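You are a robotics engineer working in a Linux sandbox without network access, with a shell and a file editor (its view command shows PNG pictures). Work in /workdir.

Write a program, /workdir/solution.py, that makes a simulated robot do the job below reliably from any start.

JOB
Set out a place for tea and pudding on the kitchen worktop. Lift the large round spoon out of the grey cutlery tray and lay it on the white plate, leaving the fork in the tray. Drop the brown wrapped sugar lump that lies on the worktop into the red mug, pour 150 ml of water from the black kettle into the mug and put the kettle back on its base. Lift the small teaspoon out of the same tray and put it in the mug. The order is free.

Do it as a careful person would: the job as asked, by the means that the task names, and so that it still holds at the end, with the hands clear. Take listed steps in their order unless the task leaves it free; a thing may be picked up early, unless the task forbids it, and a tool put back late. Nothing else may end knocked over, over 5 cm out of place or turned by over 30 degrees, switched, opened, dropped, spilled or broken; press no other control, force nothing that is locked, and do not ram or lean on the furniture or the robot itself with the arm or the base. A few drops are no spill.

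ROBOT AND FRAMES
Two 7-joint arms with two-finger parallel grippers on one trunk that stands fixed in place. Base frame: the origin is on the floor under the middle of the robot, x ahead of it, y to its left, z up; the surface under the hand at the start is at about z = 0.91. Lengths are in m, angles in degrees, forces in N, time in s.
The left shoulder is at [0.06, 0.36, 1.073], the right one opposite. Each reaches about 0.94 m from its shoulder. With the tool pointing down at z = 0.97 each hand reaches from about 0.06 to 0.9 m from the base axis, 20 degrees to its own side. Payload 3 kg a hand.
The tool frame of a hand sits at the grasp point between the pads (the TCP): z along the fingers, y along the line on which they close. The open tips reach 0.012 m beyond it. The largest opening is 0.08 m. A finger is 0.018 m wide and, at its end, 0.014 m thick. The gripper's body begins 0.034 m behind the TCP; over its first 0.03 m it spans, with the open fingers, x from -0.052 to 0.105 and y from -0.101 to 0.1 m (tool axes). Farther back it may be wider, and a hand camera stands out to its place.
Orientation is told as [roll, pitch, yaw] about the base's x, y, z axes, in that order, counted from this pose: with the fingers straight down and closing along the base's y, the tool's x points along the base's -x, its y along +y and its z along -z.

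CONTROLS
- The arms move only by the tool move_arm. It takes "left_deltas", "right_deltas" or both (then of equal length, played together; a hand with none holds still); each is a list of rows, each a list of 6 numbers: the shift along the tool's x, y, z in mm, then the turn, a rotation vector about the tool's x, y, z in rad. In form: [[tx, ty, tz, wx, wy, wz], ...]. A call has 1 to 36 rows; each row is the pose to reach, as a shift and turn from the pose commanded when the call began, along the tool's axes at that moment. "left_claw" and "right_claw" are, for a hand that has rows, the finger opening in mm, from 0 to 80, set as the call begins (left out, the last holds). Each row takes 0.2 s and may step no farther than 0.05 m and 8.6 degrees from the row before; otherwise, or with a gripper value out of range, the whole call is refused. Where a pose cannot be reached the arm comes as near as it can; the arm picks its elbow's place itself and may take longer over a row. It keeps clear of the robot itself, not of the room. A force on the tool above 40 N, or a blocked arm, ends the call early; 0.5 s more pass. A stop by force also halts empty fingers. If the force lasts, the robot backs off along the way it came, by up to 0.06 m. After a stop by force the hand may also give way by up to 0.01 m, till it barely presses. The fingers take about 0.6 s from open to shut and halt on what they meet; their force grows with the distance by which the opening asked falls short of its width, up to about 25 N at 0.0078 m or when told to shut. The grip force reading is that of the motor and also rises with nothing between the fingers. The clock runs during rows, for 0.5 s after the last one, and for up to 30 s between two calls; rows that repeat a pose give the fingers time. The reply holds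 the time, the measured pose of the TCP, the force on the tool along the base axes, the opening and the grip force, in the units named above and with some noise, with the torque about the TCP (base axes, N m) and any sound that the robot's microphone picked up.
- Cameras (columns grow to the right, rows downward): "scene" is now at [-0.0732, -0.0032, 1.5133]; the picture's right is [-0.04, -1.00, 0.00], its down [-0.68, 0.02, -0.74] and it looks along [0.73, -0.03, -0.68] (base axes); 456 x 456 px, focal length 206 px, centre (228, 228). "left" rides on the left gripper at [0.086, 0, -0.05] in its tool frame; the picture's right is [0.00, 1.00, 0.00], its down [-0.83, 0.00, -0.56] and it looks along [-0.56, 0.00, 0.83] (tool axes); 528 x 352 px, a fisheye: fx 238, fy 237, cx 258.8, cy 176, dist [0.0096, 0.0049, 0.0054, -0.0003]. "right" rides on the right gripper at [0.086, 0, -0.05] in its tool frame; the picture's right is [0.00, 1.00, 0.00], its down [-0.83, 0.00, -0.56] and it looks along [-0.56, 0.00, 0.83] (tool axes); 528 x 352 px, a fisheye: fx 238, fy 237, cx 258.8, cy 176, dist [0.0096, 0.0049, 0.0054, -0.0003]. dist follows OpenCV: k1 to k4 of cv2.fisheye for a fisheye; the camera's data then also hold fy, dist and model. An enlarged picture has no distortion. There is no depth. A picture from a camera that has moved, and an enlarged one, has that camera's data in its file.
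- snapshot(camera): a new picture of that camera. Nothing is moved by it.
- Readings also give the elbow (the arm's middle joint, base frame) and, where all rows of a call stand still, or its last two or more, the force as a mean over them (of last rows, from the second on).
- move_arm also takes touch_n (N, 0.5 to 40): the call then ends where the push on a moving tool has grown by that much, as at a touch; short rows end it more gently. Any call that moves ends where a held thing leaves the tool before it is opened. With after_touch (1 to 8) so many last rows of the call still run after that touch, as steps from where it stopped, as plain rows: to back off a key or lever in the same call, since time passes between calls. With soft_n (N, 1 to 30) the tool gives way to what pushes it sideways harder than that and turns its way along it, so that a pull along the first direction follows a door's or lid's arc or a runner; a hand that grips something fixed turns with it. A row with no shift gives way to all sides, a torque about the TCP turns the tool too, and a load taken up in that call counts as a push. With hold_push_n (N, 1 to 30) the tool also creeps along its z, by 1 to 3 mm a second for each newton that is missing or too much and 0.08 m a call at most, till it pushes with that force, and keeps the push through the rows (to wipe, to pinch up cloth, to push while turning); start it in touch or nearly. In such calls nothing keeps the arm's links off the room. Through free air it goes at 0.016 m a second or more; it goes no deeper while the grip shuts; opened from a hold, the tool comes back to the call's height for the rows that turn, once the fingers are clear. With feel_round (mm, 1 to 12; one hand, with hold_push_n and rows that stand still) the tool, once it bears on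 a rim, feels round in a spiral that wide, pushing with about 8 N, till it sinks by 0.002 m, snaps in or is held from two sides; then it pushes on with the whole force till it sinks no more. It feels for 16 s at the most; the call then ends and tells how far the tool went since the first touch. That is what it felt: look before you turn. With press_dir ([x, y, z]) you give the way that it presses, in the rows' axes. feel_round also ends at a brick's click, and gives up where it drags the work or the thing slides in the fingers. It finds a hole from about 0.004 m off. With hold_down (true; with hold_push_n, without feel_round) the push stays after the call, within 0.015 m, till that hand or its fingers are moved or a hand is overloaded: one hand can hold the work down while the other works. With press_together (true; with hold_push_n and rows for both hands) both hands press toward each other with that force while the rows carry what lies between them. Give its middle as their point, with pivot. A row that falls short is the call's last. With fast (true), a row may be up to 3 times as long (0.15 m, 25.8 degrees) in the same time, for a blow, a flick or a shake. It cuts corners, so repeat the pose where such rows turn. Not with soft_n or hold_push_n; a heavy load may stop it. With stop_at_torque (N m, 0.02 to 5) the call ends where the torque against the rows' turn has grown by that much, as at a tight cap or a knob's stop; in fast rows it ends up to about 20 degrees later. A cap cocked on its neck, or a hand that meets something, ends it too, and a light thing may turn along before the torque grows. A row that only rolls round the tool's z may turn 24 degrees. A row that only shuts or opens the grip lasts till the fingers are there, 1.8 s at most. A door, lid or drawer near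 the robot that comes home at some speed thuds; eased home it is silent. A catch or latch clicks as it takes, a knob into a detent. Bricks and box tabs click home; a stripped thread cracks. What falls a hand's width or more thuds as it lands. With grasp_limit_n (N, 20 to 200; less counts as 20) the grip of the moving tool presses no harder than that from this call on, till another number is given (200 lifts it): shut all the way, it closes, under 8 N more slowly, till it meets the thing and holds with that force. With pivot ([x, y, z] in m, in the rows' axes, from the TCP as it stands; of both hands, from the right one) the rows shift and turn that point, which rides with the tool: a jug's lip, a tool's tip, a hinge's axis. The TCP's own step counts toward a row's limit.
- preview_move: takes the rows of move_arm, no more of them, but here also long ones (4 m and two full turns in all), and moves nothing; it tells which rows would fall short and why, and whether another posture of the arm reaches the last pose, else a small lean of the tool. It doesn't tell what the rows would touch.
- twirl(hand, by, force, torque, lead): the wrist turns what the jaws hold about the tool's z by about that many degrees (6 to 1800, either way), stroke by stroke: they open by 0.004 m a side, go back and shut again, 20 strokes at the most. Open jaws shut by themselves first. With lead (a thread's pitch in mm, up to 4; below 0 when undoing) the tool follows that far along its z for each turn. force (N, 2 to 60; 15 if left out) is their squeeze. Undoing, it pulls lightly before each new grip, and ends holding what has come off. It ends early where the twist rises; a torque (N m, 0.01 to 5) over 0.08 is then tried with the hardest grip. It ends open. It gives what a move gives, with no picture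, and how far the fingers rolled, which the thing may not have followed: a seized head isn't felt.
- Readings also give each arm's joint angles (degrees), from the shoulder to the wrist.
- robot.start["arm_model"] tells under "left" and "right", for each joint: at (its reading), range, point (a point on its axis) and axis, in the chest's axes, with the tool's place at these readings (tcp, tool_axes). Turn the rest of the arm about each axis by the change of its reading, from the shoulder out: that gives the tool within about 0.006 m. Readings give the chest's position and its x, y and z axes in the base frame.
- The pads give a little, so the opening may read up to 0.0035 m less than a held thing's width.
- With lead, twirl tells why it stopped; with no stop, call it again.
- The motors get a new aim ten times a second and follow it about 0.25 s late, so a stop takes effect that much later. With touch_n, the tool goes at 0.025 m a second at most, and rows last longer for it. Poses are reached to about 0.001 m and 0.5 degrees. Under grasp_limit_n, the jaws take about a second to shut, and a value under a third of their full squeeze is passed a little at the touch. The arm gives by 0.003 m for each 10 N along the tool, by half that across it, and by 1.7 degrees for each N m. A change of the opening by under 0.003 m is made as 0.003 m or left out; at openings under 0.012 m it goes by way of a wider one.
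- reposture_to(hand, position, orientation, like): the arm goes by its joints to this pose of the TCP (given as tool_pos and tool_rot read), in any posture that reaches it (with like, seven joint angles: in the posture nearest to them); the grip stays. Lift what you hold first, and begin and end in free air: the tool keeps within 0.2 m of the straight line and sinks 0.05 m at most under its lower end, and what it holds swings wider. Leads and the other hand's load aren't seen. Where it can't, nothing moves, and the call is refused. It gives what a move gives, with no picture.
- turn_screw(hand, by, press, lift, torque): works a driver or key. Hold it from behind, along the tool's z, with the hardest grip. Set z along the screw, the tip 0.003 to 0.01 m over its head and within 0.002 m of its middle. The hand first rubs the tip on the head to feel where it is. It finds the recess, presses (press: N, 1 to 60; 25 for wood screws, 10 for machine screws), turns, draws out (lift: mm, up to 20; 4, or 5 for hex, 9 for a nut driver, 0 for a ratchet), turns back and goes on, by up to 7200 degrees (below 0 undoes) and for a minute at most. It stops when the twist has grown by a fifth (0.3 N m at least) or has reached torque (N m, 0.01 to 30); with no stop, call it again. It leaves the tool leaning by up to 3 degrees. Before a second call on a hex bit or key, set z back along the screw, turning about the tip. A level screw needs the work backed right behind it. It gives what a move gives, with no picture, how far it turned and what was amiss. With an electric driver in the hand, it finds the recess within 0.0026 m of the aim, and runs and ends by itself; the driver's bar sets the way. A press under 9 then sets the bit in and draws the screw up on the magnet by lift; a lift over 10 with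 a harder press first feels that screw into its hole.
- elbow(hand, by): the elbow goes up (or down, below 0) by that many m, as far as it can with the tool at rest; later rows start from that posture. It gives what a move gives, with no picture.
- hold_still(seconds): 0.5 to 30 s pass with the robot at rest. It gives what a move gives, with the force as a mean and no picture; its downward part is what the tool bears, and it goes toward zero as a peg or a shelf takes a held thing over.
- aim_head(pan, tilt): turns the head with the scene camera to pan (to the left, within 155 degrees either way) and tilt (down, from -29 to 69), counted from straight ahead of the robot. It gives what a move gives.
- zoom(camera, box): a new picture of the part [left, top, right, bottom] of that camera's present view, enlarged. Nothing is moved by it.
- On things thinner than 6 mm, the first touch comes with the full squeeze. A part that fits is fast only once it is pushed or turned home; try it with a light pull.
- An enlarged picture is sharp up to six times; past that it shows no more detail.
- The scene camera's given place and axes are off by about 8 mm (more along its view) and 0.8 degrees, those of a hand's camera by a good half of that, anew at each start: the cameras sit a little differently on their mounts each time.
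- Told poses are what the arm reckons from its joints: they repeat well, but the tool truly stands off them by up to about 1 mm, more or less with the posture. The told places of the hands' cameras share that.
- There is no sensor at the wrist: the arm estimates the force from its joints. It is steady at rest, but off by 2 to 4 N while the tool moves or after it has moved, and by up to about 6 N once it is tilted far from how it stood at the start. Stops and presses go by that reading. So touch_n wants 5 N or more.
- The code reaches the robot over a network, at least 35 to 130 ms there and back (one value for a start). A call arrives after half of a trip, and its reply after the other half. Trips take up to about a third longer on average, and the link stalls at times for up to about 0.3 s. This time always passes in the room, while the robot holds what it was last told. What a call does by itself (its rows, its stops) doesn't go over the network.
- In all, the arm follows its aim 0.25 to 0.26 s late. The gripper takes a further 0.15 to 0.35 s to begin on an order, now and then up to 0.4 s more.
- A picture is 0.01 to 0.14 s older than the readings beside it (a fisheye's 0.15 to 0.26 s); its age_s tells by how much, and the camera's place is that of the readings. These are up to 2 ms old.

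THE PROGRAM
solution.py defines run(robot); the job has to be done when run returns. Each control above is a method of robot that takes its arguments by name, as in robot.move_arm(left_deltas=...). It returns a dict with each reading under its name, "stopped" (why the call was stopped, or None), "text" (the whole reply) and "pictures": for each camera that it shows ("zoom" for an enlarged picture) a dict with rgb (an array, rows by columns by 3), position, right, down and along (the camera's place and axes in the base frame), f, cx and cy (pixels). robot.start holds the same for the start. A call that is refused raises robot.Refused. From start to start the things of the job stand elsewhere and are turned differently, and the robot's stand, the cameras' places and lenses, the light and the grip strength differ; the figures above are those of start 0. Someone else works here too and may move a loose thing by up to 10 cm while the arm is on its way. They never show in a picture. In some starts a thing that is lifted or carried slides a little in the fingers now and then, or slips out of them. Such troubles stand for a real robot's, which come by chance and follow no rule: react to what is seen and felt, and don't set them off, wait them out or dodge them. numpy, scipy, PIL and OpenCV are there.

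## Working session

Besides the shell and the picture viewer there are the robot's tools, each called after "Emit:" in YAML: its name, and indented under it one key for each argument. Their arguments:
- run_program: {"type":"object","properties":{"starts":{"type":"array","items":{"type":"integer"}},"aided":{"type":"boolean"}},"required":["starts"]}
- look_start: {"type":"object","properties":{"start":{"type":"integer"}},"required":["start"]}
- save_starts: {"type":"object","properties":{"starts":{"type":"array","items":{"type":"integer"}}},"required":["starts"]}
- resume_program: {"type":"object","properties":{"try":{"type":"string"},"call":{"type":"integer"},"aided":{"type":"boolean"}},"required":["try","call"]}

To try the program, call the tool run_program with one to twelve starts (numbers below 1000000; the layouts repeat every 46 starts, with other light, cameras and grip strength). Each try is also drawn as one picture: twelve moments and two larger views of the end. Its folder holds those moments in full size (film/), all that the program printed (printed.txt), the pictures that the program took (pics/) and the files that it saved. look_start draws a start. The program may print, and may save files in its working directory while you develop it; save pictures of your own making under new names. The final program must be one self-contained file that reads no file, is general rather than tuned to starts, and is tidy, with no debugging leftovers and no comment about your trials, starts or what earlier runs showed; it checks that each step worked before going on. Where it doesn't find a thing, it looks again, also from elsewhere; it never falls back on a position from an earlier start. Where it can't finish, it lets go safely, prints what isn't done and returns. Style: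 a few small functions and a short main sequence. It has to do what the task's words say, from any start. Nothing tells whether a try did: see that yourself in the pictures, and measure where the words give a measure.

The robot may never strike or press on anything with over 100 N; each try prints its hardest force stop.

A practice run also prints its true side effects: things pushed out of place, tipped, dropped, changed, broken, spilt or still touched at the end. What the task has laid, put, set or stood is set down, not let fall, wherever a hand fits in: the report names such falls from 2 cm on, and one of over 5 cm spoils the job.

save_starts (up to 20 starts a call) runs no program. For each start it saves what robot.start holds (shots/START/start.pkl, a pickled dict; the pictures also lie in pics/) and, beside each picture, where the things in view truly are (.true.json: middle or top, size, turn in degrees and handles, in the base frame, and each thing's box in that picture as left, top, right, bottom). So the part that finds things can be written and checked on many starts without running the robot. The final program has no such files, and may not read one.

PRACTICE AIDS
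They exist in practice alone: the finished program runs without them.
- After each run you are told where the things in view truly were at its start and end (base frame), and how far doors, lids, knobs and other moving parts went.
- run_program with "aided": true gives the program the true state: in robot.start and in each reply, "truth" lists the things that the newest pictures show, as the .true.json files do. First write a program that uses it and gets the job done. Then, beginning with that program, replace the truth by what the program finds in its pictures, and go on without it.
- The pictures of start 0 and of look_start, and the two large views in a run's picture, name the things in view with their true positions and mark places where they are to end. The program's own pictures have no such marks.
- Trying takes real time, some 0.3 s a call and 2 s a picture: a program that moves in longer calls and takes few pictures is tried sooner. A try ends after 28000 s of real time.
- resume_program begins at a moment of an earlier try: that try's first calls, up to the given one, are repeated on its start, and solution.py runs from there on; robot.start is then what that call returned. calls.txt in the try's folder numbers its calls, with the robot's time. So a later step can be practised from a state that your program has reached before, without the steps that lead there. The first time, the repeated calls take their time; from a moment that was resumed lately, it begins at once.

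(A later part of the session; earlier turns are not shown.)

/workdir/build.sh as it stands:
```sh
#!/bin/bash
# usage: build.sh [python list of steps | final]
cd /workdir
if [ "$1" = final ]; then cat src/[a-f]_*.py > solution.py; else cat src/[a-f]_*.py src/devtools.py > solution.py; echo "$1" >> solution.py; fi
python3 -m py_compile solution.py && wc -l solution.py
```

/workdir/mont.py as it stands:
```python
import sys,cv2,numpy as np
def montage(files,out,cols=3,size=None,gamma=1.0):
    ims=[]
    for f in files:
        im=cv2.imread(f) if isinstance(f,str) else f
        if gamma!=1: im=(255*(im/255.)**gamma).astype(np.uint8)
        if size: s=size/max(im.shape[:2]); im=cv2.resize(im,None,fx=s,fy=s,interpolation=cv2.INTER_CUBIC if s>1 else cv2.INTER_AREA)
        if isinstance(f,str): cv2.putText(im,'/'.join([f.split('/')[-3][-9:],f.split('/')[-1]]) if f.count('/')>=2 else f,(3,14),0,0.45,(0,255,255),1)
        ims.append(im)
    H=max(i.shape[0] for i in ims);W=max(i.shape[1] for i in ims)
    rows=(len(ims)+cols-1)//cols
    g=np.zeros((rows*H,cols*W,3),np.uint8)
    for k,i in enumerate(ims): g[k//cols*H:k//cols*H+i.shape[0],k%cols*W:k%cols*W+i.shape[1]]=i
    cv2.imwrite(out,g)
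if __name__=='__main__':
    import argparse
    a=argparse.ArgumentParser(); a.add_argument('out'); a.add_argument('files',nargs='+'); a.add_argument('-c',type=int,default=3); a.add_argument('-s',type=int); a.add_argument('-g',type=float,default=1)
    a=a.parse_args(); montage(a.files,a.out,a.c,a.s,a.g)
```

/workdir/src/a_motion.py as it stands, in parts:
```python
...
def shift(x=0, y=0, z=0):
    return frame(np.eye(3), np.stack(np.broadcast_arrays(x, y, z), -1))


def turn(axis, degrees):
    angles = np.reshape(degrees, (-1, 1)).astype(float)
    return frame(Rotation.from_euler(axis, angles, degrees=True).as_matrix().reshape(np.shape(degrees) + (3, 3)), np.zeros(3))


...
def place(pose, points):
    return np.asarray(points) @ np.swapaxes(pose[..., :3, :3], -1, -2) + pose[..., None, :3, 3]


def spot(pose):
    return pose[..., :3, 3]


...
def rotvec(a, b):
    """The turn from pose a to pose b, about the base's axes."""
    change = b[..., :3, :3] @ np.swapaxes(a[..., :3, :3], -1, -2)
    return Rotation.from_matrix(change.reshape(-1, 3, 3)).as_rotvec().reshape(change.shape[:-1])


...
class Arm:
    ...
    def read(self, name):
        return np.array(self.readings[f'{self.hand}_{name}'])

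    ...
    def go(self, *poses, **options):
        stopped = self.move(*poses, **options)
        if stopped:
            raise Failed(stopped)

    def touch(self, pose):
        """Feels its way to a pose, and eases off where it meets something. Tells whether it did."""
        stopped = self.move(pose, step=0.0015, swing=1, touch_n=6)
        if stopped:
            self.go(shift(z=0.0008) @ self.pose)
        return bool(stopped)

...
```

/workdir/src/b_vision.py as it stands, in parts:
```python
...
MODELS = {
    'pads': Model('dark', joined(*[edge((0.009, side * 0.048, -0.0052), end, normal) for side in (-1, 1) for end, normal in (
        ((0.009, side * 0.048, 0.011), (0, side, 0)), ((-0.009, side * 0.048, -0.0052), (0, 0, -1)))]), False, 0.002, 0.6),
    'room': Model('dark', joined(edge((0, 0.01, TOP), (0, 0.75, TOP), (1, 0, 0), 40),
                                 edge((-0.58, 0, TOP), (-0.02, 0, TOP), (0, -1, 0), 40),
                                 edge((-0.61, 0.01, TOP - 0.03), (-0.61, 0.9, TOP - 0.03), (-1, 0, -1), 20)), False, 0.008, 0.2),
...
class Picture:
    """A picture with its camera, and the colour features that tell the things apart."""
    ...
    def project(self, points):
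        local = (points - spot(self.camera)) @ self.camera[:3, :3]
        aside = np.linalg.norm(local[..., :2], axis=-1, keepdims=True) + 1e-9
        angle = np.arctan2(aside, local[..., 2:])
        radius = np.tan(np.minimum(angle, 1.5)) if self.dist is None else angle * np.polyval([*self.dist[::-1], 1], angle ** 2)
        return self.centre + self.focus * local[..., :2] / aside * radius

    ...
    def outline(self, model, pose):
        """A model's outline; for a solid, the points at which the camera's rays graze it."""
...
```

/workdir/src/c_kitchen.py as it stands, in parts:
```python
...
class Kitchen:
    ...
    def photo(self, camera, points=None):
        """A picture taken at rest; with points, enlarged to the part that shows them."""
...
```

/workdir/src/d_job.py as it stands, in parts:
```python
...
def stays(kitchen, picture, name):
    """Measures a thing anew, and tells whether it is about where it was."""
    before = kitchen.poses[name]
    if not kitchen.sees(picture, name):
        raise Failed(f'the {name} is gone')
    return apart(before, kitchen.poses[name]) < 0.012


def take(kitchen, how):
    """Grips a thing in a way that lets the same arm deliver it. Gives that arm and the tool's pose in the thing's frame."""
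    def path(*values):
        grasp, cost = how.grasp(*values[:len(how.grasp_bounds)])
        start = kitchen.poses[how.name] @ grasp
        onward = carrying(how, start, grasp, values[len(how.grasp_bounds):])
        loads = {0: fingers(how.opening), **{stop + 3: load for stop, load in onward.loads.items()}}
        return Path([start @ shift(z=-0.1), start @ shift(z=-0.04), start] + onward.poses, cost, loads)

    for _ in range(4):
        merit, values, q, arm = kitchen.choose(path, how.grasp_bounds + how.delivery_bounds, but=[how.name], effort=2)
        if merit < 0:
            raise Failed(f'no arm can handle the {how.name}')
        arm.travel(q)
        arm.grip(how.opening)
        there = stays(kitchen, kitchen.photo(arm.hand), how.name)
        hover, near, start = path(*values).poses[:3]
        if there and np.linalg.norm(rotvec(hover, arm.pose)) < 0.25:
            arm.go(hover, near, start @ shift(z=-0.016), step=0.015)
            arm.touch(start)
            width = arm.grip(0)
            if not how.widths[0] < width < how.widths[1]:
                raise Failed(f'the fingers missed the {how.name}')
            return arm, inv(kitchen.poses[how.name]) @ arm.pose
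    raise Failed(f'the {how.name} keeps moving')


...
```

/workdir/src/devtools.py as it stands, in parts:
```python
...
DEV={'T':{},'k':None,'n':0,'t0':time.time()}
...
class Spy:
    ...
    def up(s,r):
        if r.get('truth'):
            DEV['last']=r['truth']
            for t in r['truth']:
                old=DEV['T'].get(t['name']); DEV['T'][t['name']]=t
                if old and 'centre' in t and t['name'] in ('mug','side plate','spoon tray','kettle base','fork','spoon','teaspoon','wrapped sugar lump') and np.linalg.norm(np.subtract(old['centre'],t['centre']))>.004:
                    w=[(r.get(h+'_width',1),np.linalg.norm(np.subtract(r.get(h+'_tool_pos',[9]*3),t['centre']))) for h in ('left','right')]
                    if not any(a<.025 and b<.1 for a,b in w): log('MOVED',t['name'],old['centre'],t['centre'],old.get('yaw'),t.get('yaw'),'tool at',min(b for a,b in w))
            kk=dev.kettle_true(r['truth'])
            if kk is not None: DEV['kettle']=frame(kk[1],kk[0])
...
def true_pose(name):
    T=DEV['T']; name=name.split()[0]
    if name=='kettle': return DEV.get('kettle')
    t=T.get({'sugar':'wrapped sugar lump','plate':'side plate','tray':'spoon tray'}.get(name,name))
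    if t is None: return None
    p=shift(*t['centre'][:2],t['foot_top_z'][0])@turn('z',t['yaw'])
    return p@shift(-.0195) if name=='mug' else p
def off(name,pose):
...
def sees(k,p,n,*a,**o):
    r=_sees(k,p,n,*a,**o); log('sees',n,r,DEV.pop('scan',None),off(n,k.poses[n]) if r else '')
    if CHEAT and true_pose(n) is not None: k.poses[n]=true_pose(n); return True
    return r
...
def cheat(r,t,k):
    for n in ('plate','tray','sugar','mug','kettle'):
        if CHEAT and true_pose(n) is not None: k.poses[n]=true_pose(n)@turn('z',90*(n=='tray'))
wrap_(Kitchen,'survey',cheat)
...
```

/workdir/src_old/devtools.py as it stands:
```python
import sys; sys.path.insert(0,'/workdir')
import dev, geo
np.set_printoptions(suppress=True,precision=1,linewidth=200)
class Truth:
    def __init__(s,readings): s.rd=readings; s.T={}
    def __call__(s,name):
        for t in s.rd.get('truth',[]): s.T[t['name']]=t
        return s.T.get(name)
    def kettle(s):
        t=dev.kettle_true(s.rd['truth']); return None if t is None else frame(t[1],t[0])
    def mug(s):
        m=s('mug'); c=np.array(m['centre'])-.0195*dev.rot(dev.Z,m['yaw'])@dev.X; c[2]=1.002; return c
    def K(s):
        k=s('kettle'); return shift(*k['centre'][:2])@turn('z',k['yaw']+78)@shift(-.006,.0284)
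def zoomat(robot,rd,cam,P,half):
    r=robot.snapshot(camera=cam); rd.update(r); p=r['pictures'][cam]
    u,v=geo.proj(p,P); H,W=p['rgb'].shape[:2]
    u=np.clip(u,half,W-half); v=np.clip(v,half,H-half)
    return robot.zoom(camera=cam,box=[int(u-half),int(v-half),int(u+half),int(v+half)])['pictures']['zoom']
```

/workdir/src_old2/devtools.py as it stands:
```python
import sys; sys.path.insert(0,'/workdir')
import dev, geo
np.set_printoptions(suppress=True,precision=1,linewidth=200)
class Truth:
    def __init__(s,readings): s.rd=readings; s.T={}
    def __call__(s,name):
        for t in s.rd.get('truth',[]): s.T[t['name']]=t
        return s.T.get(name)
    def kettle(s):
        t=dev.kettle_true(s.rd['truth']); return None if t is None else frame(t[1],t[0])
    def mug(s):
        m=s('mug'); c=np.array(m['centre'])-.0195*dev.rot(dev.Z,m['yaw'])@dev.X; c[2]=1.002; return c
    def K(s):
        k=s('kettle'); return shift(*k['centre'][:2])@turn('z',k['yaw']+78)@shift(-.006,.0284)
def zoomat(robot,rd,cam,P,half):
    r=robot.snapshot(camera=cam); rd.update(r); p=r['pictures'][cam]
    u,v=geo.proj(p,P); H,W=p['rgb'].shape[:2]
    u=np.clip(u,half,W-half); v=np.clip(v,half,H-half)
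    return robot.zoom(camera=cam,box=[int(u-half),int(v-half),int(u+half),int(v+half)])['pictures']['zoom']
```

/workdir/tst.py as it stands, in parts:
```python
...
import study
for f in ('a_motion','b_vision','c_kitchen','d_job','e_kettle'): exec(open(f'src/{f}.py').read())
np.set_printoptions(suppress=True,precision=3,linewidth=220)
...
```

```bash
cd /workdir; python3 - <<'E'
p='src/devtools.py'; s=open(p).read()
s=s.replace("    if name=='kettle': return DEV.get('kettle')\n","    if name=='kettle' and T.get(name,{}).get('tilt',0)>1: return DEV.get('kettle')\n")
s=s.replace("    return p@shift(-.0195) if name=='mug' else p","    return p@shift(-.0195) if name=='mug' else p@shift(-.029) if name=='kettle' else p@turn('z',-90) if name=='tray' else p")
s=s.replace("k.poses[n]=true_pose(n)@turn('z',90*(n=='tray'))","k.poses[n]=true_pose(n)")
open(p,'w').write(s)
E
./build.sh 'CHEAT=True; STEPS=[drop_sugar,lay_spoon,pour_water,stand_teaspoon]'
```

```text
1174 solution.py
```

Emit:
run_program:
  starts: [0,3]
  aided: true

```text
start 0: the program crashed; ended at 114 s after 55 calls; force stops 0; side effects: none; picture: runs/024_start0/film.png
truly, at the start (base frame, m): spoon middle [0.6, 0.225, 0.917], turned 0.0 degrees; side plate middle [0.606, 0.036, 0.921], turned 86.0 degrees; wrapped sugar lump middle [0.443, -0.183, 0.916], turned 79.0 degrees; mug middle [0.684, -0.275, 0.956], turned 120.0 degrees; kettle middle [0.866, -0.064, 1.03], turned -78.0 degrees; teaspoon middle [0.6, 0.315, 0.917], turned 0.0 degrees; spoon tray middle [0.6, 0.28, 0.925], turned 90.0 degrees
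truly, at the end (base frame, m): spoon middle [0.6, 0.225, 0.917], turned 0.0 degrees; side plate middle [0.606, 0.036, 0.921], turned 86.0 degrees; wrapped sugar lump middle [0.443, -0.183, 0.916], turned 79.0 degrees; mug middle [0.591, -0.301, 0.956], turned 122.0 degrees; kettle middle [0.866, -0.064, 1.03], turned -78.0 degrees; kettle base top [0.86, -0.035, 0.927], turned 0.0 degrees; teaspoon middle [0.6, 0.315, 0.917], turned 0.0 degrees; kettle switch middle [0.78, -0.107, 0.948], turned to 0.0 degrees (shut 0.0, open 14.0); cutlery drawer middle [0.648, -0.14, 0.797], slid to 0.0 (shut 0.0, open 0.42); kettle lid middle [0.861, -0.039, 1.136], turned to -0.0 degrees (shut 0.0, open 82.0); kettle base middle [0.86, -0.035, 0.921], turned -78.0 degrees; portion drawer middle [0.643, -0.14, 0.673], slid to 0.0 (shut 0.0, open 0.42)
truly, parts that move: drinks cupboard door turns from 0 (shut) to 105 (open) degrees: 0 at the start, 0 to 0 on the way, 0 at the end; kettle lid turns from 0 (shut) to 82 (open) degrees: -0 at the start, -0 to -0 on the way, -0 at the end; kettle switch turns from 0 (shut) to 14 (open) degrees: 0 at the start, 0 to 0 on the way, 0 at the end; cutlery drawer slides from 0 (shut) to 420 (open) mm: 0 at the start, 0 to 0 on the way, 0 at the end; portion drawer slides from 0 (shut) to 420 (open) mm: 0 at the start, 0 to 0 on the way, 0 at the end
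move_mug: the fingers missed the mug
Traceback (most recent call last):
  File "solution.py", line 1067, in run
    attempt(kitchen, move_mug, handy)
    ~~~~~~~^^^^^^^^^^^^^^^^^^^^^^^^^^
  File "solution.py", line 1052, in attempt
    step(kitchen, *arguments)
    ~~~~^^^^^^^^^^^^^^^^^^^^^
  File "solution.py", line 1133, in f
    t=time.time(); r=old(*a,**o); after(r,time.time()-t,*a,**o); return r
                     ~~~^^^^^^^^
  File "solution.py", line 813, in move_mug
    kitchen.find('mug')
    ~~~~~~~~~~~~^^^^^^^
  File "solution.py", line 645, in find
    if self.sees(self.view(point + (0, 0, 0.07 * (name == 'mug'))), name, point, 0.15):
                 ~~~~~~~~~^^^^^^^^^^^^^^^^^^^^^^^^^^^^^^^^^^^^^^^^
  File "solution.py", line 637, in view
    return self.photo(arm.hand)
           ~~~~~~~~~~^^^^^^^^^^
  File "solution.py", line 1133, in f
    t=time.time(); r=old(*a,**o); after(r,time.time()-t,*a,**o); return r
                     ~~~^^^^^^^^
  File "solution.py", line 591, in photo
    picture = Picture(self.snapshot(camera), self.corrections[camera])
                      ~~~~~~~~~~~~~^^^^^^^^
  File "solution.py", line 587, in snapshot
    return self.robot.snapshot(camera=camera)['pictures'][camera]
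           ~~~~~~~~~~~~~~~~~~~^^^^^^^^^^^^^^^
  File "solution.py", line 1105, in f
    s.up(r)
    ~~~~^^^
  File "solution.py", line 1095, in up
    if old and 'centre' in t and t['name'] in ('mug','side plate','spoon tray','kettle base','fork','spoon','teaspoon','wrapped sugar lump') and np.linalg.norm(np.subtract(old['centre'],t['centre']))>.004:
                                                                                                                                                                            ~~~^^^^^^^^^^
KeyError: 'centre'

start 3: the program crashed; ended at 134 s after 68 calls; force stops 0; side effects: mug was pushed out of place; picture: runs/024_start3/film.png
truly, at the start (base frame, m): spoon middle [0.6, 0.325, 0.917], turned 0.0 degrees; side plate middle [0.632, 0.149, 0.921], turned 86.0 degrees; wrapped sugar lump middle [0.604, -0.182, 0.916], turned -59.0 degrees; mug middle [0.697, -0.254, 0.956], turned -117.0 degrees; kettle middle [0.866, 0.036, 1.03], turned -78.0 degrees; teaspoon middle [0.6, 0.415, 0.917], turned 0.0 degrees; spoon tray middle [0.6, 0.38, 0.925], turned 90.0 degrees; kettle lid middle [0.861, 0.061, 1.136], turned to -0.0 degrees (shut 0.0, open 82.0); fork middle [0.6, 0.465, 0.917], turned 0.0 degrees; kettle switch middle [0.78, -0.007, 0.948], turned to 0.0 degrees (shut 0.0, open 14.0)
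truly, at the end (base frame, m): spoon middle [0.6, 0.325, 0.917], turned 0.0 degrees; side plate middle [0.632, 0.149, 0.921], turned 86.0 degrees; wrapped sugar lump middle [0.604, -0.182, 0.916], turned -59.0 degrees; mug middle [0.539, -0.025, 0.956], turned -114.0 degrees; kettle middle [0.866, 0.036, 1.03], turned -78.0 degrees; kettle base top [0.86, 0.065, 0.927], turned 0.0 degrees; teaspoon middle [0.6, 0.415, 0.917], turned 0.0 degrees; kettle switch middle [0.78, -0.007, 0.948], turned to 0.0 degrees (shut 0.0, open 14.0); cutlery drawer middle [0.648, -0.04, 0.797], slid to 0.0 (shut 0.0, open 0.42); kettle base middle [0.86, 0.065, 0.921], turned -78.0 degrees; kettle lid middle [0.861, 0.061, 1.136], turned to -0.0 degrees (shut 0.0, open 82.0); portion drawer middle [0.643, -0.04, 0.673], slid to 0.0 (shut 0.0, open 0.42)
truly, parts that move: kettle lid turns from 0 (shut) to 82 (open) degrees: -0 at the start, -0 to -0 on the way, -0 at the end; kettle switch turns from 0 (shut) to 14 (open) degrees: 0 at the start, 0 to 0 on the way, 0 at the end; drinks cupboard door turns from 0 (shut) to 105 (open) degrees: 0 at the start, 0 to 0 on the way, 0 at the end; cutlery drawer slides from 0 (shut) to 420 (open) mm: 0 at the start, 0 to 0 on the way, 0 at the end; plate cupboard door turns from 0 (shut) to 95 (open) degrees: 0 at the start, 0 to 0 on the way, 0 at the end; portion drawer slides from 0 (shut) to 420 (open) mm: 0 at the start, 0 to 0 on the way, 0 at the end
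Traceback (most recent call last):
  File "solution.py", line 1069, in run
    attempt(kitchen, step)
    ~~~~~~~^^^^^^^^^^^^^^^
  File "solution.py", line 1052, in attempt
    step(kitchen, *arguments)
    ~~~~^^^^^^^^^^^^^^^^^^^^^
  File "solution.py", line 1133, in f
    t=time.time(); r=old(*a,**o); after(r,time.time()-t,*a,**o); return r
                     ~~~^^^^^^^^
  File "solution.py", line 748, in drop_sugar
    arm, held = take(kitchen, how)
                ~~~~^^^^^^^^^^^^^^
  File "solution.py", line 703, in take
    there = stays(kitchen, kitchen.photo(arm.hand), how.name)
                           ~~~~~~~~~~~~~^^^^^^^^^^
  File "solution.py", line 1133, in f
    t=time.time(); r=old(*a,**o); after(r,time.time()-t,*a,**o); return r
                     ~~~^^^^^^^^
  File "solution.py", line 591, in photo
    picture = Picture(self.snapshot(camera), self.corrections[camera])
                      ~~~~~~~~~~~~~^^^^^^^^
  File "solution.py", line 587, in snapshot
    return self.robot.snapshot(camera=camera)['pictures'][camera]
           ~~~~~~~~~~~~~~~~~~~^^^^^^^^^^^^^^^
  File "solution.py", line 1105, in f
    s.up(r)
    ~~~~^^^
  File "solution.py", line 1095, in up
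    if old and 'centre' in t and t['name'] in ('mug','side plate','spoon tray','kettle base','fork','spoon','teaspoon','wrapped sugar lump') and np.linalg.norm(np.subtract(old['centre'],t['centre']))>.004:
                                                                                                                                                                            ~~~^^^^^^^^^^
KeyError: 'centre'
```

```bash
cd /workdir; ls runs/024_start0 | head -30; cat runs/024_start0/log.txt | cut -c1-220; sed -i "s/if old and 'centre' in t and/if old and 'centre' in t and 'centre' in old and/" src/devtools.py; sed -i "s/old=DEV\['T'\].get(t\['name'\]); DEV\['T'\]\[t\['name'\]\]=t/old=DEV['T'].get(t['name'])\n                if 'centre' in t: DEV['T'][t['name']]=t/" src/devtools.py; sed -n 33,47p runs/024_start0/calls.txt
```

```text
calls.txt
d011_survey.pkl
d017_view.pkl
d025_survey.pkl
d032_view.pkl
d036_take.pkl
d049_survey.pkl
film
film.png
log.txt
pics
printed.txt
solution.py
[11 17] survey [0.88, 0.66, 0.7] plate [-3.2  3.8 -0. ] tray [11.1 -4.  -0. ] sugar [-2.9 -0.5 -0. ] mug [10.9 10.9 -0. ] kettle NONE
[17 34] sees mug True [0.55] err [-1.   0.3  0. ] rot [0.  0.  0.9]
[25 46] survey [0.88, 0.64, 0.71] plate [0. 0. 0.] tray [0. 0. 0.] sugar [-0.  0.  0.] mug [-0. -0.  0.] kettle [0. 0. 0.]
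[32 64] sees mug True [0.44] err [-1.8  0.4  0. ] rot [ 0.   0.  -0.1]
[32 64] choose take right 1.525 [315.0, -16.5, 0.7, -0.09, 0.07] 3s
[36 73] sees mug True [0.44] err [-1.6  0.4  0. ] rot [0.  0.  3.8]
[37 73] MOVED mug [0.684, -0.275, 0.956] [0.591, -0.301, 0.956] 120.0 122.0 tool at 0.129
[38 79] touch False short by [ 0.1 -0.5  0.1] z 0.994
[39 81] grip right 0.0
[39 81] PRINT move_mug: the fingers missed the mug
[49 98] survey [0.88, 0.66, 0.71] plate [0. 0. 0.] tray [0. 0. 0.] sugar [-0.  0.  0.] mug [30.5 17.3 -0. ] kettle [0. 0. 0.]
33 70.0 s reposture_to
34 72.1 s move_arm
35 73.2 s hold_still
36 73.3 s snapshot
37 76.2 s move_arm
38 79.0 s move_arm
39 80.7 s move_arm
40 82.4 s move_arm
41 85.0 s move_arm
42 87.6 s reposture_to
43 89.9 s reposture_to
44 91.5 s reposture_to
45 94.6 s reposture_to
46 96.9 s reposture_to
47 98.0 s hold_still
```

```bash
cd /workdir; python3 - <<'E'
p='src/d_job.py'; s=open(p).read()
s=s.replace("""        if there and np.linalg.norm(rotvec(hover, arm.pose)) < 0.25:
            arm.go(hover, near, start @ shift(z=-0.016), step=0.015)
            arm.touch(start)
""","""        if there and np.linalg.norm(rotvec(hover, arm.pose)) < 0.25:
            arm.go(hover, near, step=0.015)
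            if not stays(kitchen, kitchen.photo(arm.hand), how.name):
                arm.go(hover, step=0.015)
                continue
            arm.touch(path(*values).poses[2])
""").replace("hover, near, start = path(*values).poses[:3]","hover, near = path(*values).poses[:2]").replace("start @ shift(z=-0.04), start]","start @ shift(z=-0.035), start]")
open(p,'w').write(s)
E
./build.sh 'CHEAT=True; STEPS=[drop_sugar,lay_spoon,pour_water,stand_teaspoon]'
```

```text
1178 solution.py
```

Emit:
run_program:
  starts: [0,3]
  aided: true

```text
start 0: the program ran to its end; ended at 1007 s after 496 calls; force stops 1, the hardest at 40 N; side effects: spilled 5 ml or g; mug was pushed out of place; something was spilt; picture: runs/025_start0/film.png
truly, at the start (base frame, m): spoon middle [0.6, 0.225, 0.917], turned 0.0 degrees; side plate middle [0.606, 0.036, 0.921], turned 86.0 degrees; wrapped sugar lump middle [0.443, -0.183, 0.916], turned 79.0 degrees; mug middle [0.684, -0.275, 0.956], turned 120.0 degrees; kettle middle [0.866, -0.064, 1.03], turned -78.0 degrees; teaspoon middle [0.6, 0.315, 0.917], turned 0.0 degrees; spoon tray middle [0.6, 0.28, 0.925], turned 90.0 degrees
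truly, at the end (base frame, m): spoon middle [0.587, 0.043, 0.933], turned -18.0 degrees; side plate middle [0.606, 0.036, 0.921], turned 86.0 degrees; mug middle [0.522, -0.117, 0.956], turned 124.0 degrees; kettle middle [0.74, 0.053, 1.022], turned 143.0 degrees; kettle base top [0.86, -0.035, 0.927], turned 0.0 degrees; teaspoon middle [0.539, -0.127, 0.971], turned -131.0 degrees
truly, parts that move: drinks cupboard door turns from 0 (shut) to 105 (open) degrees: 0 at the start, 0 to 0 on the way, 0 at the end; kettle lid turns from 0 (shut) to 82 (open) degrees: -0 at the start, -0 to -0 on the way, -0 at the end; kettle switch turns from 0 (shut) to 14 (open) degrees: 0 at the start, 0 to 0 on the way, -0 at the end; cutlery drawer slides from 0 (shut) to 420 (open) mm: 0 at the start, 0 to 0 on the way, 0 at the end; portion drawer slides from 0 (shut) to 420 (open) mm: 0 at the start, 0 to 0 on the way, 0 at the end; plate cupboard door turns from 0 (shut) to 95 (open) degrees: 0 at the start, 0 to 0 on the way, 0 at the end; dishwasher rinse key slides from 0 (shut) to 3 (open) mm: -0 at the start, -0 to -0 on the way, -0 at the end; dishwasher quick key slides from 0 (shut) to 3 (open) mm: -0 at the start, -0 to -0 on the way, -0 at the end
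pour_water: stopped (right hand): the force on the tool passed its limit at 40 N (the readings are from after the stop); the commanded pose is now the measured one
pour_water: the kettle is not seen
pour_water: the kettle is not seen
not done: pour_water
move_mug: no arm can handle the mug
move_mug: no arm can handle the mug
move_mug: no arm can handle the mug
not done: move_mug

start 3: the program ran to its end; ended at 1026 s after 512 calls; force stops 0; side effects: kettle tipped; spilled 187 ml or g; mug was pushed out of place; kettle was dropped, not set down; something was spilt; picture: runs/025_start3/film.png
truly, at the start (base frame, m): spoon middle [0.6, 0.325, 0.917], turned 0.0 degrees; side plate middle [0.632, 0.149, 0.921], turned 86.0 degrees; wrapped sugar lump middle [0.604, -0.182, 0.916], turned -59.0 degrees; mug middle [0.697, -0.254, 0.956], turned -117.0 degrees; kettle middle [0.866, 0.036, 1.03], turned -78.0 degrees; teaspoon middle [0.6, 0.415, 0.917], turned 0.0 degrees; spoon tray middle [0.6, 0.38, 0.925], turned 90.0 degrees; kettle lid middle [0.861, 0.061, 1.136], turned to -0.0 degrees (shut 0.0, open 82.0); fork middle [0.6, 0.465, 0.917], turned 0.0 degrees; kettle switch middle [0.78, -0.007, 0.948], turned to 0.0 degrees (shut 0.0, open 14.0)
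truly, at the end (base frame, m): spoon middle [0.604, 0.193, 0.93], turned -69.0 degrees; side plate middle [0.63, 0.147, 0.921], turned 87.0 degrees; mug middle [0.537, -0.025, 0.956], turned -116.0 degrees; kettle middle [0.724, 0.492, 0.981], turned 148.0 degrees; kettle base top [0.864, 0.065, 0.927], turned -2.0 degrees; teaspoon middle [0.582, 0.432, 0.917], turned 6.0 degrees
truly, parts that move: kettle lid turns from 0 (shut) to 82 (open) degrees: -0 at the start, -0 to 0.3 on the way, 0.3 at the end; kettle switch turns from 0 (shut) to 14 (open) degrees: 0 at the start, 0 to 14 on the way, 14 at the end; drinks cupboard door turns from 0 (shut) to 105 (open) degrees: 0 at the start, 0 to 0 on the way, 0 at the end; cutlery drawer slides from 0 (shut) to 420 (open) mm: 0 at the start, 0 to 0 on the way, 0 at the end; plate cupboard door turns from 0 (shut) to 95 (open) degrees: 0 at the start, 0 to 0 on the way, -0 at the end; portion drawer slides from 0 (shut) to 420 (open) mm: 0 at the start, 0 to 0 on the way, 0 at the end; dishwasher quick key slides from 0 (shut) to 3 (open) mm: -0 at the start, -0 to -0 on the way, -0 at the end; tap lever turns from 0 (shut) to 28 (open) degrees: -0 at the start, -0 to -0 on the way, -0 at the end
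pour_water: stopped in row 9 (left hand): the arm was blocked (hand on something outside); the commanded pose is now the measured one
pour_water: the kettle is not seen
pour_water: the kettle is not seen
not done: pour_water
stand_teaspoon: no arm can handle the teaspoon
stand_teaspoon: no arm can handle the teaspoon
stand_teaspoon: no arm can handle the teaspoon
not done: stand_teaspoon
move_mug: no arm can handle the mug
move_mug: no arm can handle the mug
move_mug: no arm can handle the mug
not done: move_mug
```

```bash
cd /workdir; grep -v survey runs/025_start0/log.txt | cut -c1-200 | head -120
```

```text
[17 34] sees mug True [0.54] err [-1.1  0.8  0. ] rot [0.  0.  0.5]
[32 64] sees mug True [0.42] err [-1.9  0.4  0. ] rot [ 0.   0.  -0.4]
[32 64] choose take right 1.523 [315.0, -16.53, 0.66, -0.12, 0.12] 3s
[36 74] sees mug True [0.45] err [-2.2 -0.1  0. ] rot [ 0.   0.  -1.9]
[39 77] sees mug False [0.25] 
[40 84] touch False short by [ 0.3 -0.4 -0.4] z 0.994
[41 85] grip right 0.0062
[43 91] touch False short by [0.1 0.5 2.1] z 0.995
[47 97] sees mug True [0.48] err [-1.6  0.4  0. ] rot [ 0.   0.  -3.2]
[47 97] === DONE move_mug real 42s
[59 124] sees mug True [0.48] err [-0.9 -0.4  0. ] rot [0.  0.  1.7]
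[62 128] sees sugar True [0.79] err [-1.8 -1.4  0. ] rot [  -0.    -0.  -179.6]
[62 128] choose take left 1.395 [-90.66, 11.45, -0.0, 54.07, -18.49, -0.09, -0.03, 0.02] 3s
[70 148] sees sugar True [0.59] err [-7.9  1.   0. ] rot [ -0.   -0.  -94.7]
[73 151] sees sugar True [0.7] err [1.  9.8 0. ] rot [  -0.    -0.  -179.5]
[74 157] touch False short by [-0.4 -0.1 -0.2] z 0.924
[75 159] grip left 0.0333
[76 159] MOVED wrapped sugar lump [0.443, -0.183, 0.916] [0.532, -0.133, 1.077] 78.0 97.0 tool at 0.007
[78 164] sees mug True [0.5] err [-0.8 -0.8  0. ] rot [ 0.  0. 16.]
[79 164] MOVED wrapped sugar lump [0.532, -0.133, 1.077] [0.532, -0.132, 1.016] 97.0 98.0 tool at 0.008
[80 167] MOVED wrapped sugar lump [0.532, -0.132, 1.016] [0.53, -0.132, 0.922] 98.0 98.0 tool at 0.102
[84 174] === DONE drop_sugar real 46s
[93 192] sees plate True [0.9] err [-1.4 -0.1  0. ] rot [  -0.    -0.  -134.7]
[96 196] sees spoon True [0.96, 0.92, 0.85] err [-0.9 -1.4 -0. ] rot [0.  0.  0.4]
[96 196] choose take left 1.369 [-1.23, -0.23, -15.03, 0.01, 0.01, 0.02] 3s
[100 205] sees spoon True [0.82, 0.82, 0.77] err [ 1.3 -1.5 -1.8] rot [0.  0.  0.4]
[103 209] sees spoon True [0.82, 0.78, 0.63] err [ 0.7 -1.1  0.5] rot [0.  0.  0.4]
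[105 217] touch True short by [ 0.1 -0.1  7. ] z 0.927
[106 218] grip left 0.009
[109 224] sees plate True [0.7] err [-1.4  0.1  0. ] rot [  0.    0.  163.7]
[112 230] touch True short by [-0.2 -0.7  8.4] z 0.943
[116 235] sees plate True [0.9] err [-1.6  0.2  0. ] rot [  -0.    -0.  -120.5]
[116 235] sees spoon True [0.77, 0.8, 0.77] err [ 4.1 -1.5 -5.3] rot [ 0.  0. -0.]
[116 235] === DONE lay_spoon real 46s
[123 251] REFUSED reposture_to it found no way there; nothing moved {'hand': 'left', 'position': [0.6978958132492152, 0.029909763957749302, 1.1460695360474706], 'orientation': [56.796296555311486, -7.
[136 272] kettle 0.37 err [ 1.5 -1.3 -5. ] rot [0.  0.  1.9] z 0.921 base [0.86, -0.035, 0.921] true [860.2 -35.3 925.9]
[139 285] sees mug True [0.57] err [-0.1  0.5  0. ] rot [0.  0.  1.5]
[139 285] choose lift_kettle right 1.552 [149.5, 4.33, 135.88, -0.12, -0.09, 0.05, 0.01] 7s
[139 285] choose stroke right 1.231 [-109.91, 53.61, 42.64, 8.48, -0.72] 3s
[147 309] grip right 0.0253
[150 320] choose stroke right 1.562 [-24.55, 46.16, 1.63, 1.78, -0.0] 2s
[158 335] grip right 0.0234
[181 375] kettle 0.37 err [-2.7 -4.6 -1.6] rot [ 0.   0.  -2.3] z 0.924 base [0.86, -0.035, 0.921] true [859.4 -35.6 926.1]
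[181 375] choose lift_kettle right 1.55 [-6.91, 123.82, -0.89, 0.05, 0.02, 0.04] 4s
[188 400] grip right 0.0
[191 405] in hand 0.26 tcp [100.9  -4.7 148.2] dir [-9.6  6.3 -1.3] err [ 9.1  1.2 -0.1] rot [ 0.6 -6.3  1.2] true tilt [2.7 2.3]
[194 413] in hand 0.2 tcp [106.7  -3.2 121.6] dir [-7.8  1.9 -4.3] err [-10.4   0.8  34.2] rot [ 2.9 -1.6  2.8] true tilt [38.3 -0. ]
[198 420] sees mug False [0.26] 
[208 432] in hand 0.19 tcp [104.9  -4.  155.3] dir [-14.3  -1.7  -1.7] err [ 5.4  8.4 -5.9] rot [ 1.3 -5.8 -2.6] true tilt [47.2  0.9]
[208 432] tilt 56.5 lost 2.04
[208 432] new grasp
[214 442] in hand 0.15 tcp [116.6 -10.  122.4] dir [ -6.  -12.7   4. ] err [-29.6 -18.1  43.9] rot [-6.6  3.3  5. ] true tilt [52.5 -2.7]
[214 442] tilt 59.0 lost 0.0
[214 442] new grasp
[220 453] in hand 0.24 tcp [114.5  -7.3 156.6] dir [-10.8 -10.3  -4.4] err [-21.3  10.    3.2] rot [3.3 0.  1.2] true tilt [62.8  6.3]
[220 453] tilt 61.5 lost 10.2
[220 453] new grasp
[226 463] in hand 0.22 tcp [111.8  -8.5 158.4] dir [ -4.6 -19.3  -2.4] err [-40.2  -9.9  17.9] rot [0.3 8.2 7.4] true tilt [63.5  0.1]
[226 463] tilt 63.66 lost -3.06
[226 463] new grasp
[232 474] in hand 0.22 tcp [114.4  -9.  162.7] dir [ -7.5 -16.7  -4.7] err [-36.7   3.1   8.2] rot [3.  5.5 4.6] true tilt [73.1  5.9]
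[232 474] tilt 65.82 lost 0.0
[232 474] new grasp
[238 484] in hand 0.26 tcp [118.9  -8.3 158.9] dir [ -9.3 -11.2  -5.2] err [-26.5  10.8   1.4] rot [4.5 0.1 2.8] true tilt [73.5  3.8]
[238 484] tilt 67.98 lost -1.02
[238 484] new grasp
[244 494] in hand 0.21 tcp [122.6 -10.6 153.9] dir [-2.9 -7.9  1.5] err [-17.2 -14.2  -4.2] rot [-1.8 -4.3  8. ] true tilt [70.3  1.1]
[244 494] tilt 70.14 lost 1.02
[244 494] new grasp
[250 503] in hand 0.22 tcp [112.9 -15.  167.1] dir [ -0.5 -16.9   3.3] err [-31.9 -21.7   0.8] rot [-4.7  4.4  9.4] true tilt [67.7  7.5]
[250 503] tilt 72.3 lost 3.06
[250 503] new grasp
[256 513] in hand 0.29 tcp [118.2  -8.  159. ] dir [-13.4 -18.1  -8.4] err [-43.9  21.6  18.2] rot [ 6.3  7.5 -0.4] true tilt [78.7 10.3]
[256 513] tilt 74.358 lost -10.2
[256 513] new grasp
[262 524] in hand 0.31 tcp [123.5  -6.7 162.6] dir [-14.  -12.8  -7.9] err [-35.3  25.1   2.7] rot [ 6.8  2.  -1.5] true tilt [84.  -1.4]
[262 524] tilt 76.416 lost -37.74
[262 524] new grasp
[268 533] in hand 0.29 tcp [122.9  -7.3 161.8] dir [-12.9 -12.4  -7.5] err [-33.1  23.2   1.5] rot [ 6.4  1.4 -0.8] true tilt [80.6 -2.8]
[268 533] tilt 78.474 lost 2.04
[274 543] in hand 0.3 tcp [127.4  -7.9 159.6] dir [-12.1 -10.9  -7.2] err [-32.7  22.3   0.3] rot [ 6.6 -0.5  0. ] true tilt [82.1 -2.7]
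[274 543] tilt 80.532 lost 6.12
[274 543] new grasp
[280 552] in hand 0.32 tcp [122.8  -8.1 161.3] dir [-12.2 -14.   -7.6] err [-36.8  21.1   5.4] rot [6.3 2.7 0.1] true tilt [82.3 -1. ]
[280 552] tilt 82.386 lost 2.04
[280 552] new grasp
[286 562] in hand 0.31 tcp [116.6  -8.1 161.8] dir [ -9.9 -15.4  -7.4] err [-34.3  14.4   6.5] rot [5.9 3.8 2.8] true tilt [86.7  0. ]
[286 562] tilt 84.24 lost 0.0
[286 562] new grasp
[292 571] in hand 0.3 tcp [118.8  -7.6 168.8] dir [-12.8 -13.3  -6.9] err [-30.7  21.5  -4.5] rot [ 5.8  1.9 -0.4] true tilt [90.   2.5]
[292 571] tilt 86.094 lost 48.96
[292 571] new grasp
[296 578] sees mug False [0.29] 
[300 582] GAUGE 91.12 None
[306 591] in hand 0.32 tcp [124.2  -7.  163.6] dir [-13.2 -13.   -8.2] err [-35.1  24.5   1. ] rot [ 7.2  1.6 -0.5] true tilt [87.4 -1. ]
[306 591] tilt 86.075 lost 0.0
[306 591] new grasp
[312 600] in hand 0.3 tcp [121.3  -8.7 157.9] dir [ -9.9 -13.   -6.9] err [-31.6  15.2   4.7] rot [5.7 1.2 2.4] true tilt [89.  -0.6]
[312 600] tilt 87.057 lost 0.0
[312 600] new grasp
[318 610] in hand 0.3 tcp [126.6  -7.7 161.3] dir [-13.  -10.2  -6.7] err [-28.1  23.8  -4.2] rot [ 6.2 -1.6 -1. ] true tilt [88.9  1.9]
[318 610] tilt 88.038 lost 0.0
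[318 610] new grasp
[324 619] in hand 0.31 tcp [121.   -8.7 160.9] dir [ -9.9 -14.3  -7.3] err [-34.6  15.9   4.5] rot [6.1 2.3 2.6] true tilt [87.5 -0.9]
[324 619] tilt 89.019 lost -1.02
[324 619] new grasp
[330 629] in hand 0.29 tcp [124.7  -7.1 162.3] dir [-13.5 -10.9  -7.1] err [-28.2  24.4  -3.6] rot [ 6.4 -0.9 -1.1] true tilt [92.3  2.6]
[330 629] tilt 90.001 lost 46.92
[330 629] new grasp
[334 636] sees mug False [0.29] 
[337 638] MOVED wrapped sugar lump [0.53, -0.132, 0.922] [0.543, -0.121, 0.957] 98.0 131.0 tool at 14.812
[338 640] GAUGE 153.68 None
[341 645] in hand 0.31 tcp [115.1  -8.  167.1] dir [-12.4 -19.3  -8.4] err [-48.4  16.4  14.9] rot [5.8 9.7 1.7] true tilt [46.7 -4.5]
[344 655] in hand 0.28 tcp [117.9 -16.7 204.8] dir [ -6.8 -26.4  -3.9] err [-88.3 -14.3   8.1] rot [-2.6 20.1  6.9] true tilt [13.9 -1.7]
[347 660] in hand 0.31 tcp [123.3 -16.3 213.2] dir [-11.  -23.5  -4.9] err [-89.2  -1.1  -6.1] rot [-1.7 17.5  2.7] true tilt [20.1  3.2]
[354 671] STOP reposture_to stopped (right hand): the force on the tool passed its limit at 40 N (the readings are from after the stop); the commanded pose is now the measured on
[354 671] DEVIATES reposture_to right from [ 54.4  27.  -15.4  86.8 -69.7  53.  -72.9] want [  78.6   30.5  -46.9  102.7 -105.6   40.2  -86.2] got [ 68.9  27.6 -33.2  96.6 -92.6  46.  -81.4] gap 0.104
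[354 673] PRINT pour_water: stopped (right hand): the force on the tool passed its limit at 40 N (the readings are from after the stop); the commanded pose is now the measured one
[375 713] PRINT pour_water: the kettle is not seen
[395 764] PRINT pour_water: the kettle is not seen
```

```bash
cd /workdir; cat > ds.py <<'E'
import glob,pickle,sys,time,numpy as np,cv2
from mont import montage
for f in ('a_motion','b_vision','c_kitchen','d_job','e_kettle'): exec(open(f'src/{f}.py').read())
np.set_printoptions(suppress=True,precision=1,linewidth=220)
def load(f):
    d=pickle.load(open(f,'rb')); d['pic']=Picture(*d['raw']); d['f']=f; return d
def draw(d,*marks,gamma=.7,size=1):
    im=(255*(np.float32(d['raw'][0]['rgb'])[...,::-1]/255)**gamma).astype(np.uint8); im=np.ascontiguousarray(cv2.resize(im,None,fx=size,fy=size))
    for name,pose,col in marks:
        if pose is None: continue
        pts=place(pose,d['pic'].outline(MODELS[name],pose)[0]) if isinstance(name,str) else place(pose,name)
        for u,v in d['pic'].project(pts): cv2.circle(im,(int((u+.5)*size),int((v+.5)*size)),1,col,-1)
    cv2.putText(im,d['f'][5:-4],(3,14),0,.45,(0,255,255),1); return im
def err(a,b):
    d=inv(b)@a; return spot(d)*1000,np.degrees(rotvec(np.eye(4),d))
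E
ls runs/025_start0/*.pkl | xargs -n1 basename | tr '\n' ' '; python3 - <<'E'
exec(open('/workdir/ds.py').read())
fs=sorted(glob.glob('runs/025_start0/d*.pkl')); ims=[]
for f in fs:
    n=int(f.split('/')[-1][1:4])
    if n in (181,186,191,194,198,199,226,292,296,297,341,344):
        d=load(f); ims.append(draw(d,('kettle',d['true']['kettle'],(0,0,255)),('mug',d['true']['mug'],(255,0,0))))
montage(ims,'mine/m.png',3,528)
E
```

```text
d011_survey.pkl d017_view.pkl d025_survey.pkl d032_view.pkl d036_take.pkl d039_take.pkl d047_move_mug.pkl d054_survey.pkl d059_view.pkl d062_view.pkl d070_take.pkl d073_take.pkl d078_bring.pkl d084_view.pkl d089_survey.pkl d093_view.pkl d096_view.pkl d100_take.pkl d103_take.pkl d109_bring.pkl d116_lay_spoon.pkl d121_survey.pkl d128_view.pkl d136_view.pkl d139_view.pkl d145_stroke.pkl d156_stroke.pkl d172_view.pkl d181_view.pkl d186_lift_kettle.pkl d191_lift_kettle.pkl d194_pour.pkl d198_gauge.pkl d201_gauge.pkl d208_pour.pkl d214_pour.pkl d220_pour.pkl d226_pour.pkl d232_pour.pkl d238_pour.pkl d244_pour.pkl d250_pour.pkl d256_pour.pkl d262_pour.pkl d268_pour.pkl d274_pour.pkl d280_pour.pkl d286_pour.pkl d292_pour.pkl d296_gauge.pkl d299_gauge.pkl d306_pour.pkl d312_pour.pkl d318_pour.pkl d324_pour.pkl d330_pour.pkl d334_gauge.pkl d337_gauge.pkl d341_pour.pkl d344_set_kettle_down.pkl d347_set_kettle_down.pkl d350_set_kettle_down.pkl d365_survey.pkl d368_view.pkl d375_view.pkl d384_survey.pkl d387_view.pkl d395_view.pkl d404_survey.pkl d410_view.pkl d417_view.pkl d426_take.pkl d429_take.pkl d435_bring.pkl d438_stand_teaspoon.pkl d443_stand_teaspoon.pkl d447_view.pkl d454_survey.pkl d458_view.pkl d469_survey.pkl d476_view.pkl d484_survey.pkl d489_view.pkl 
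```

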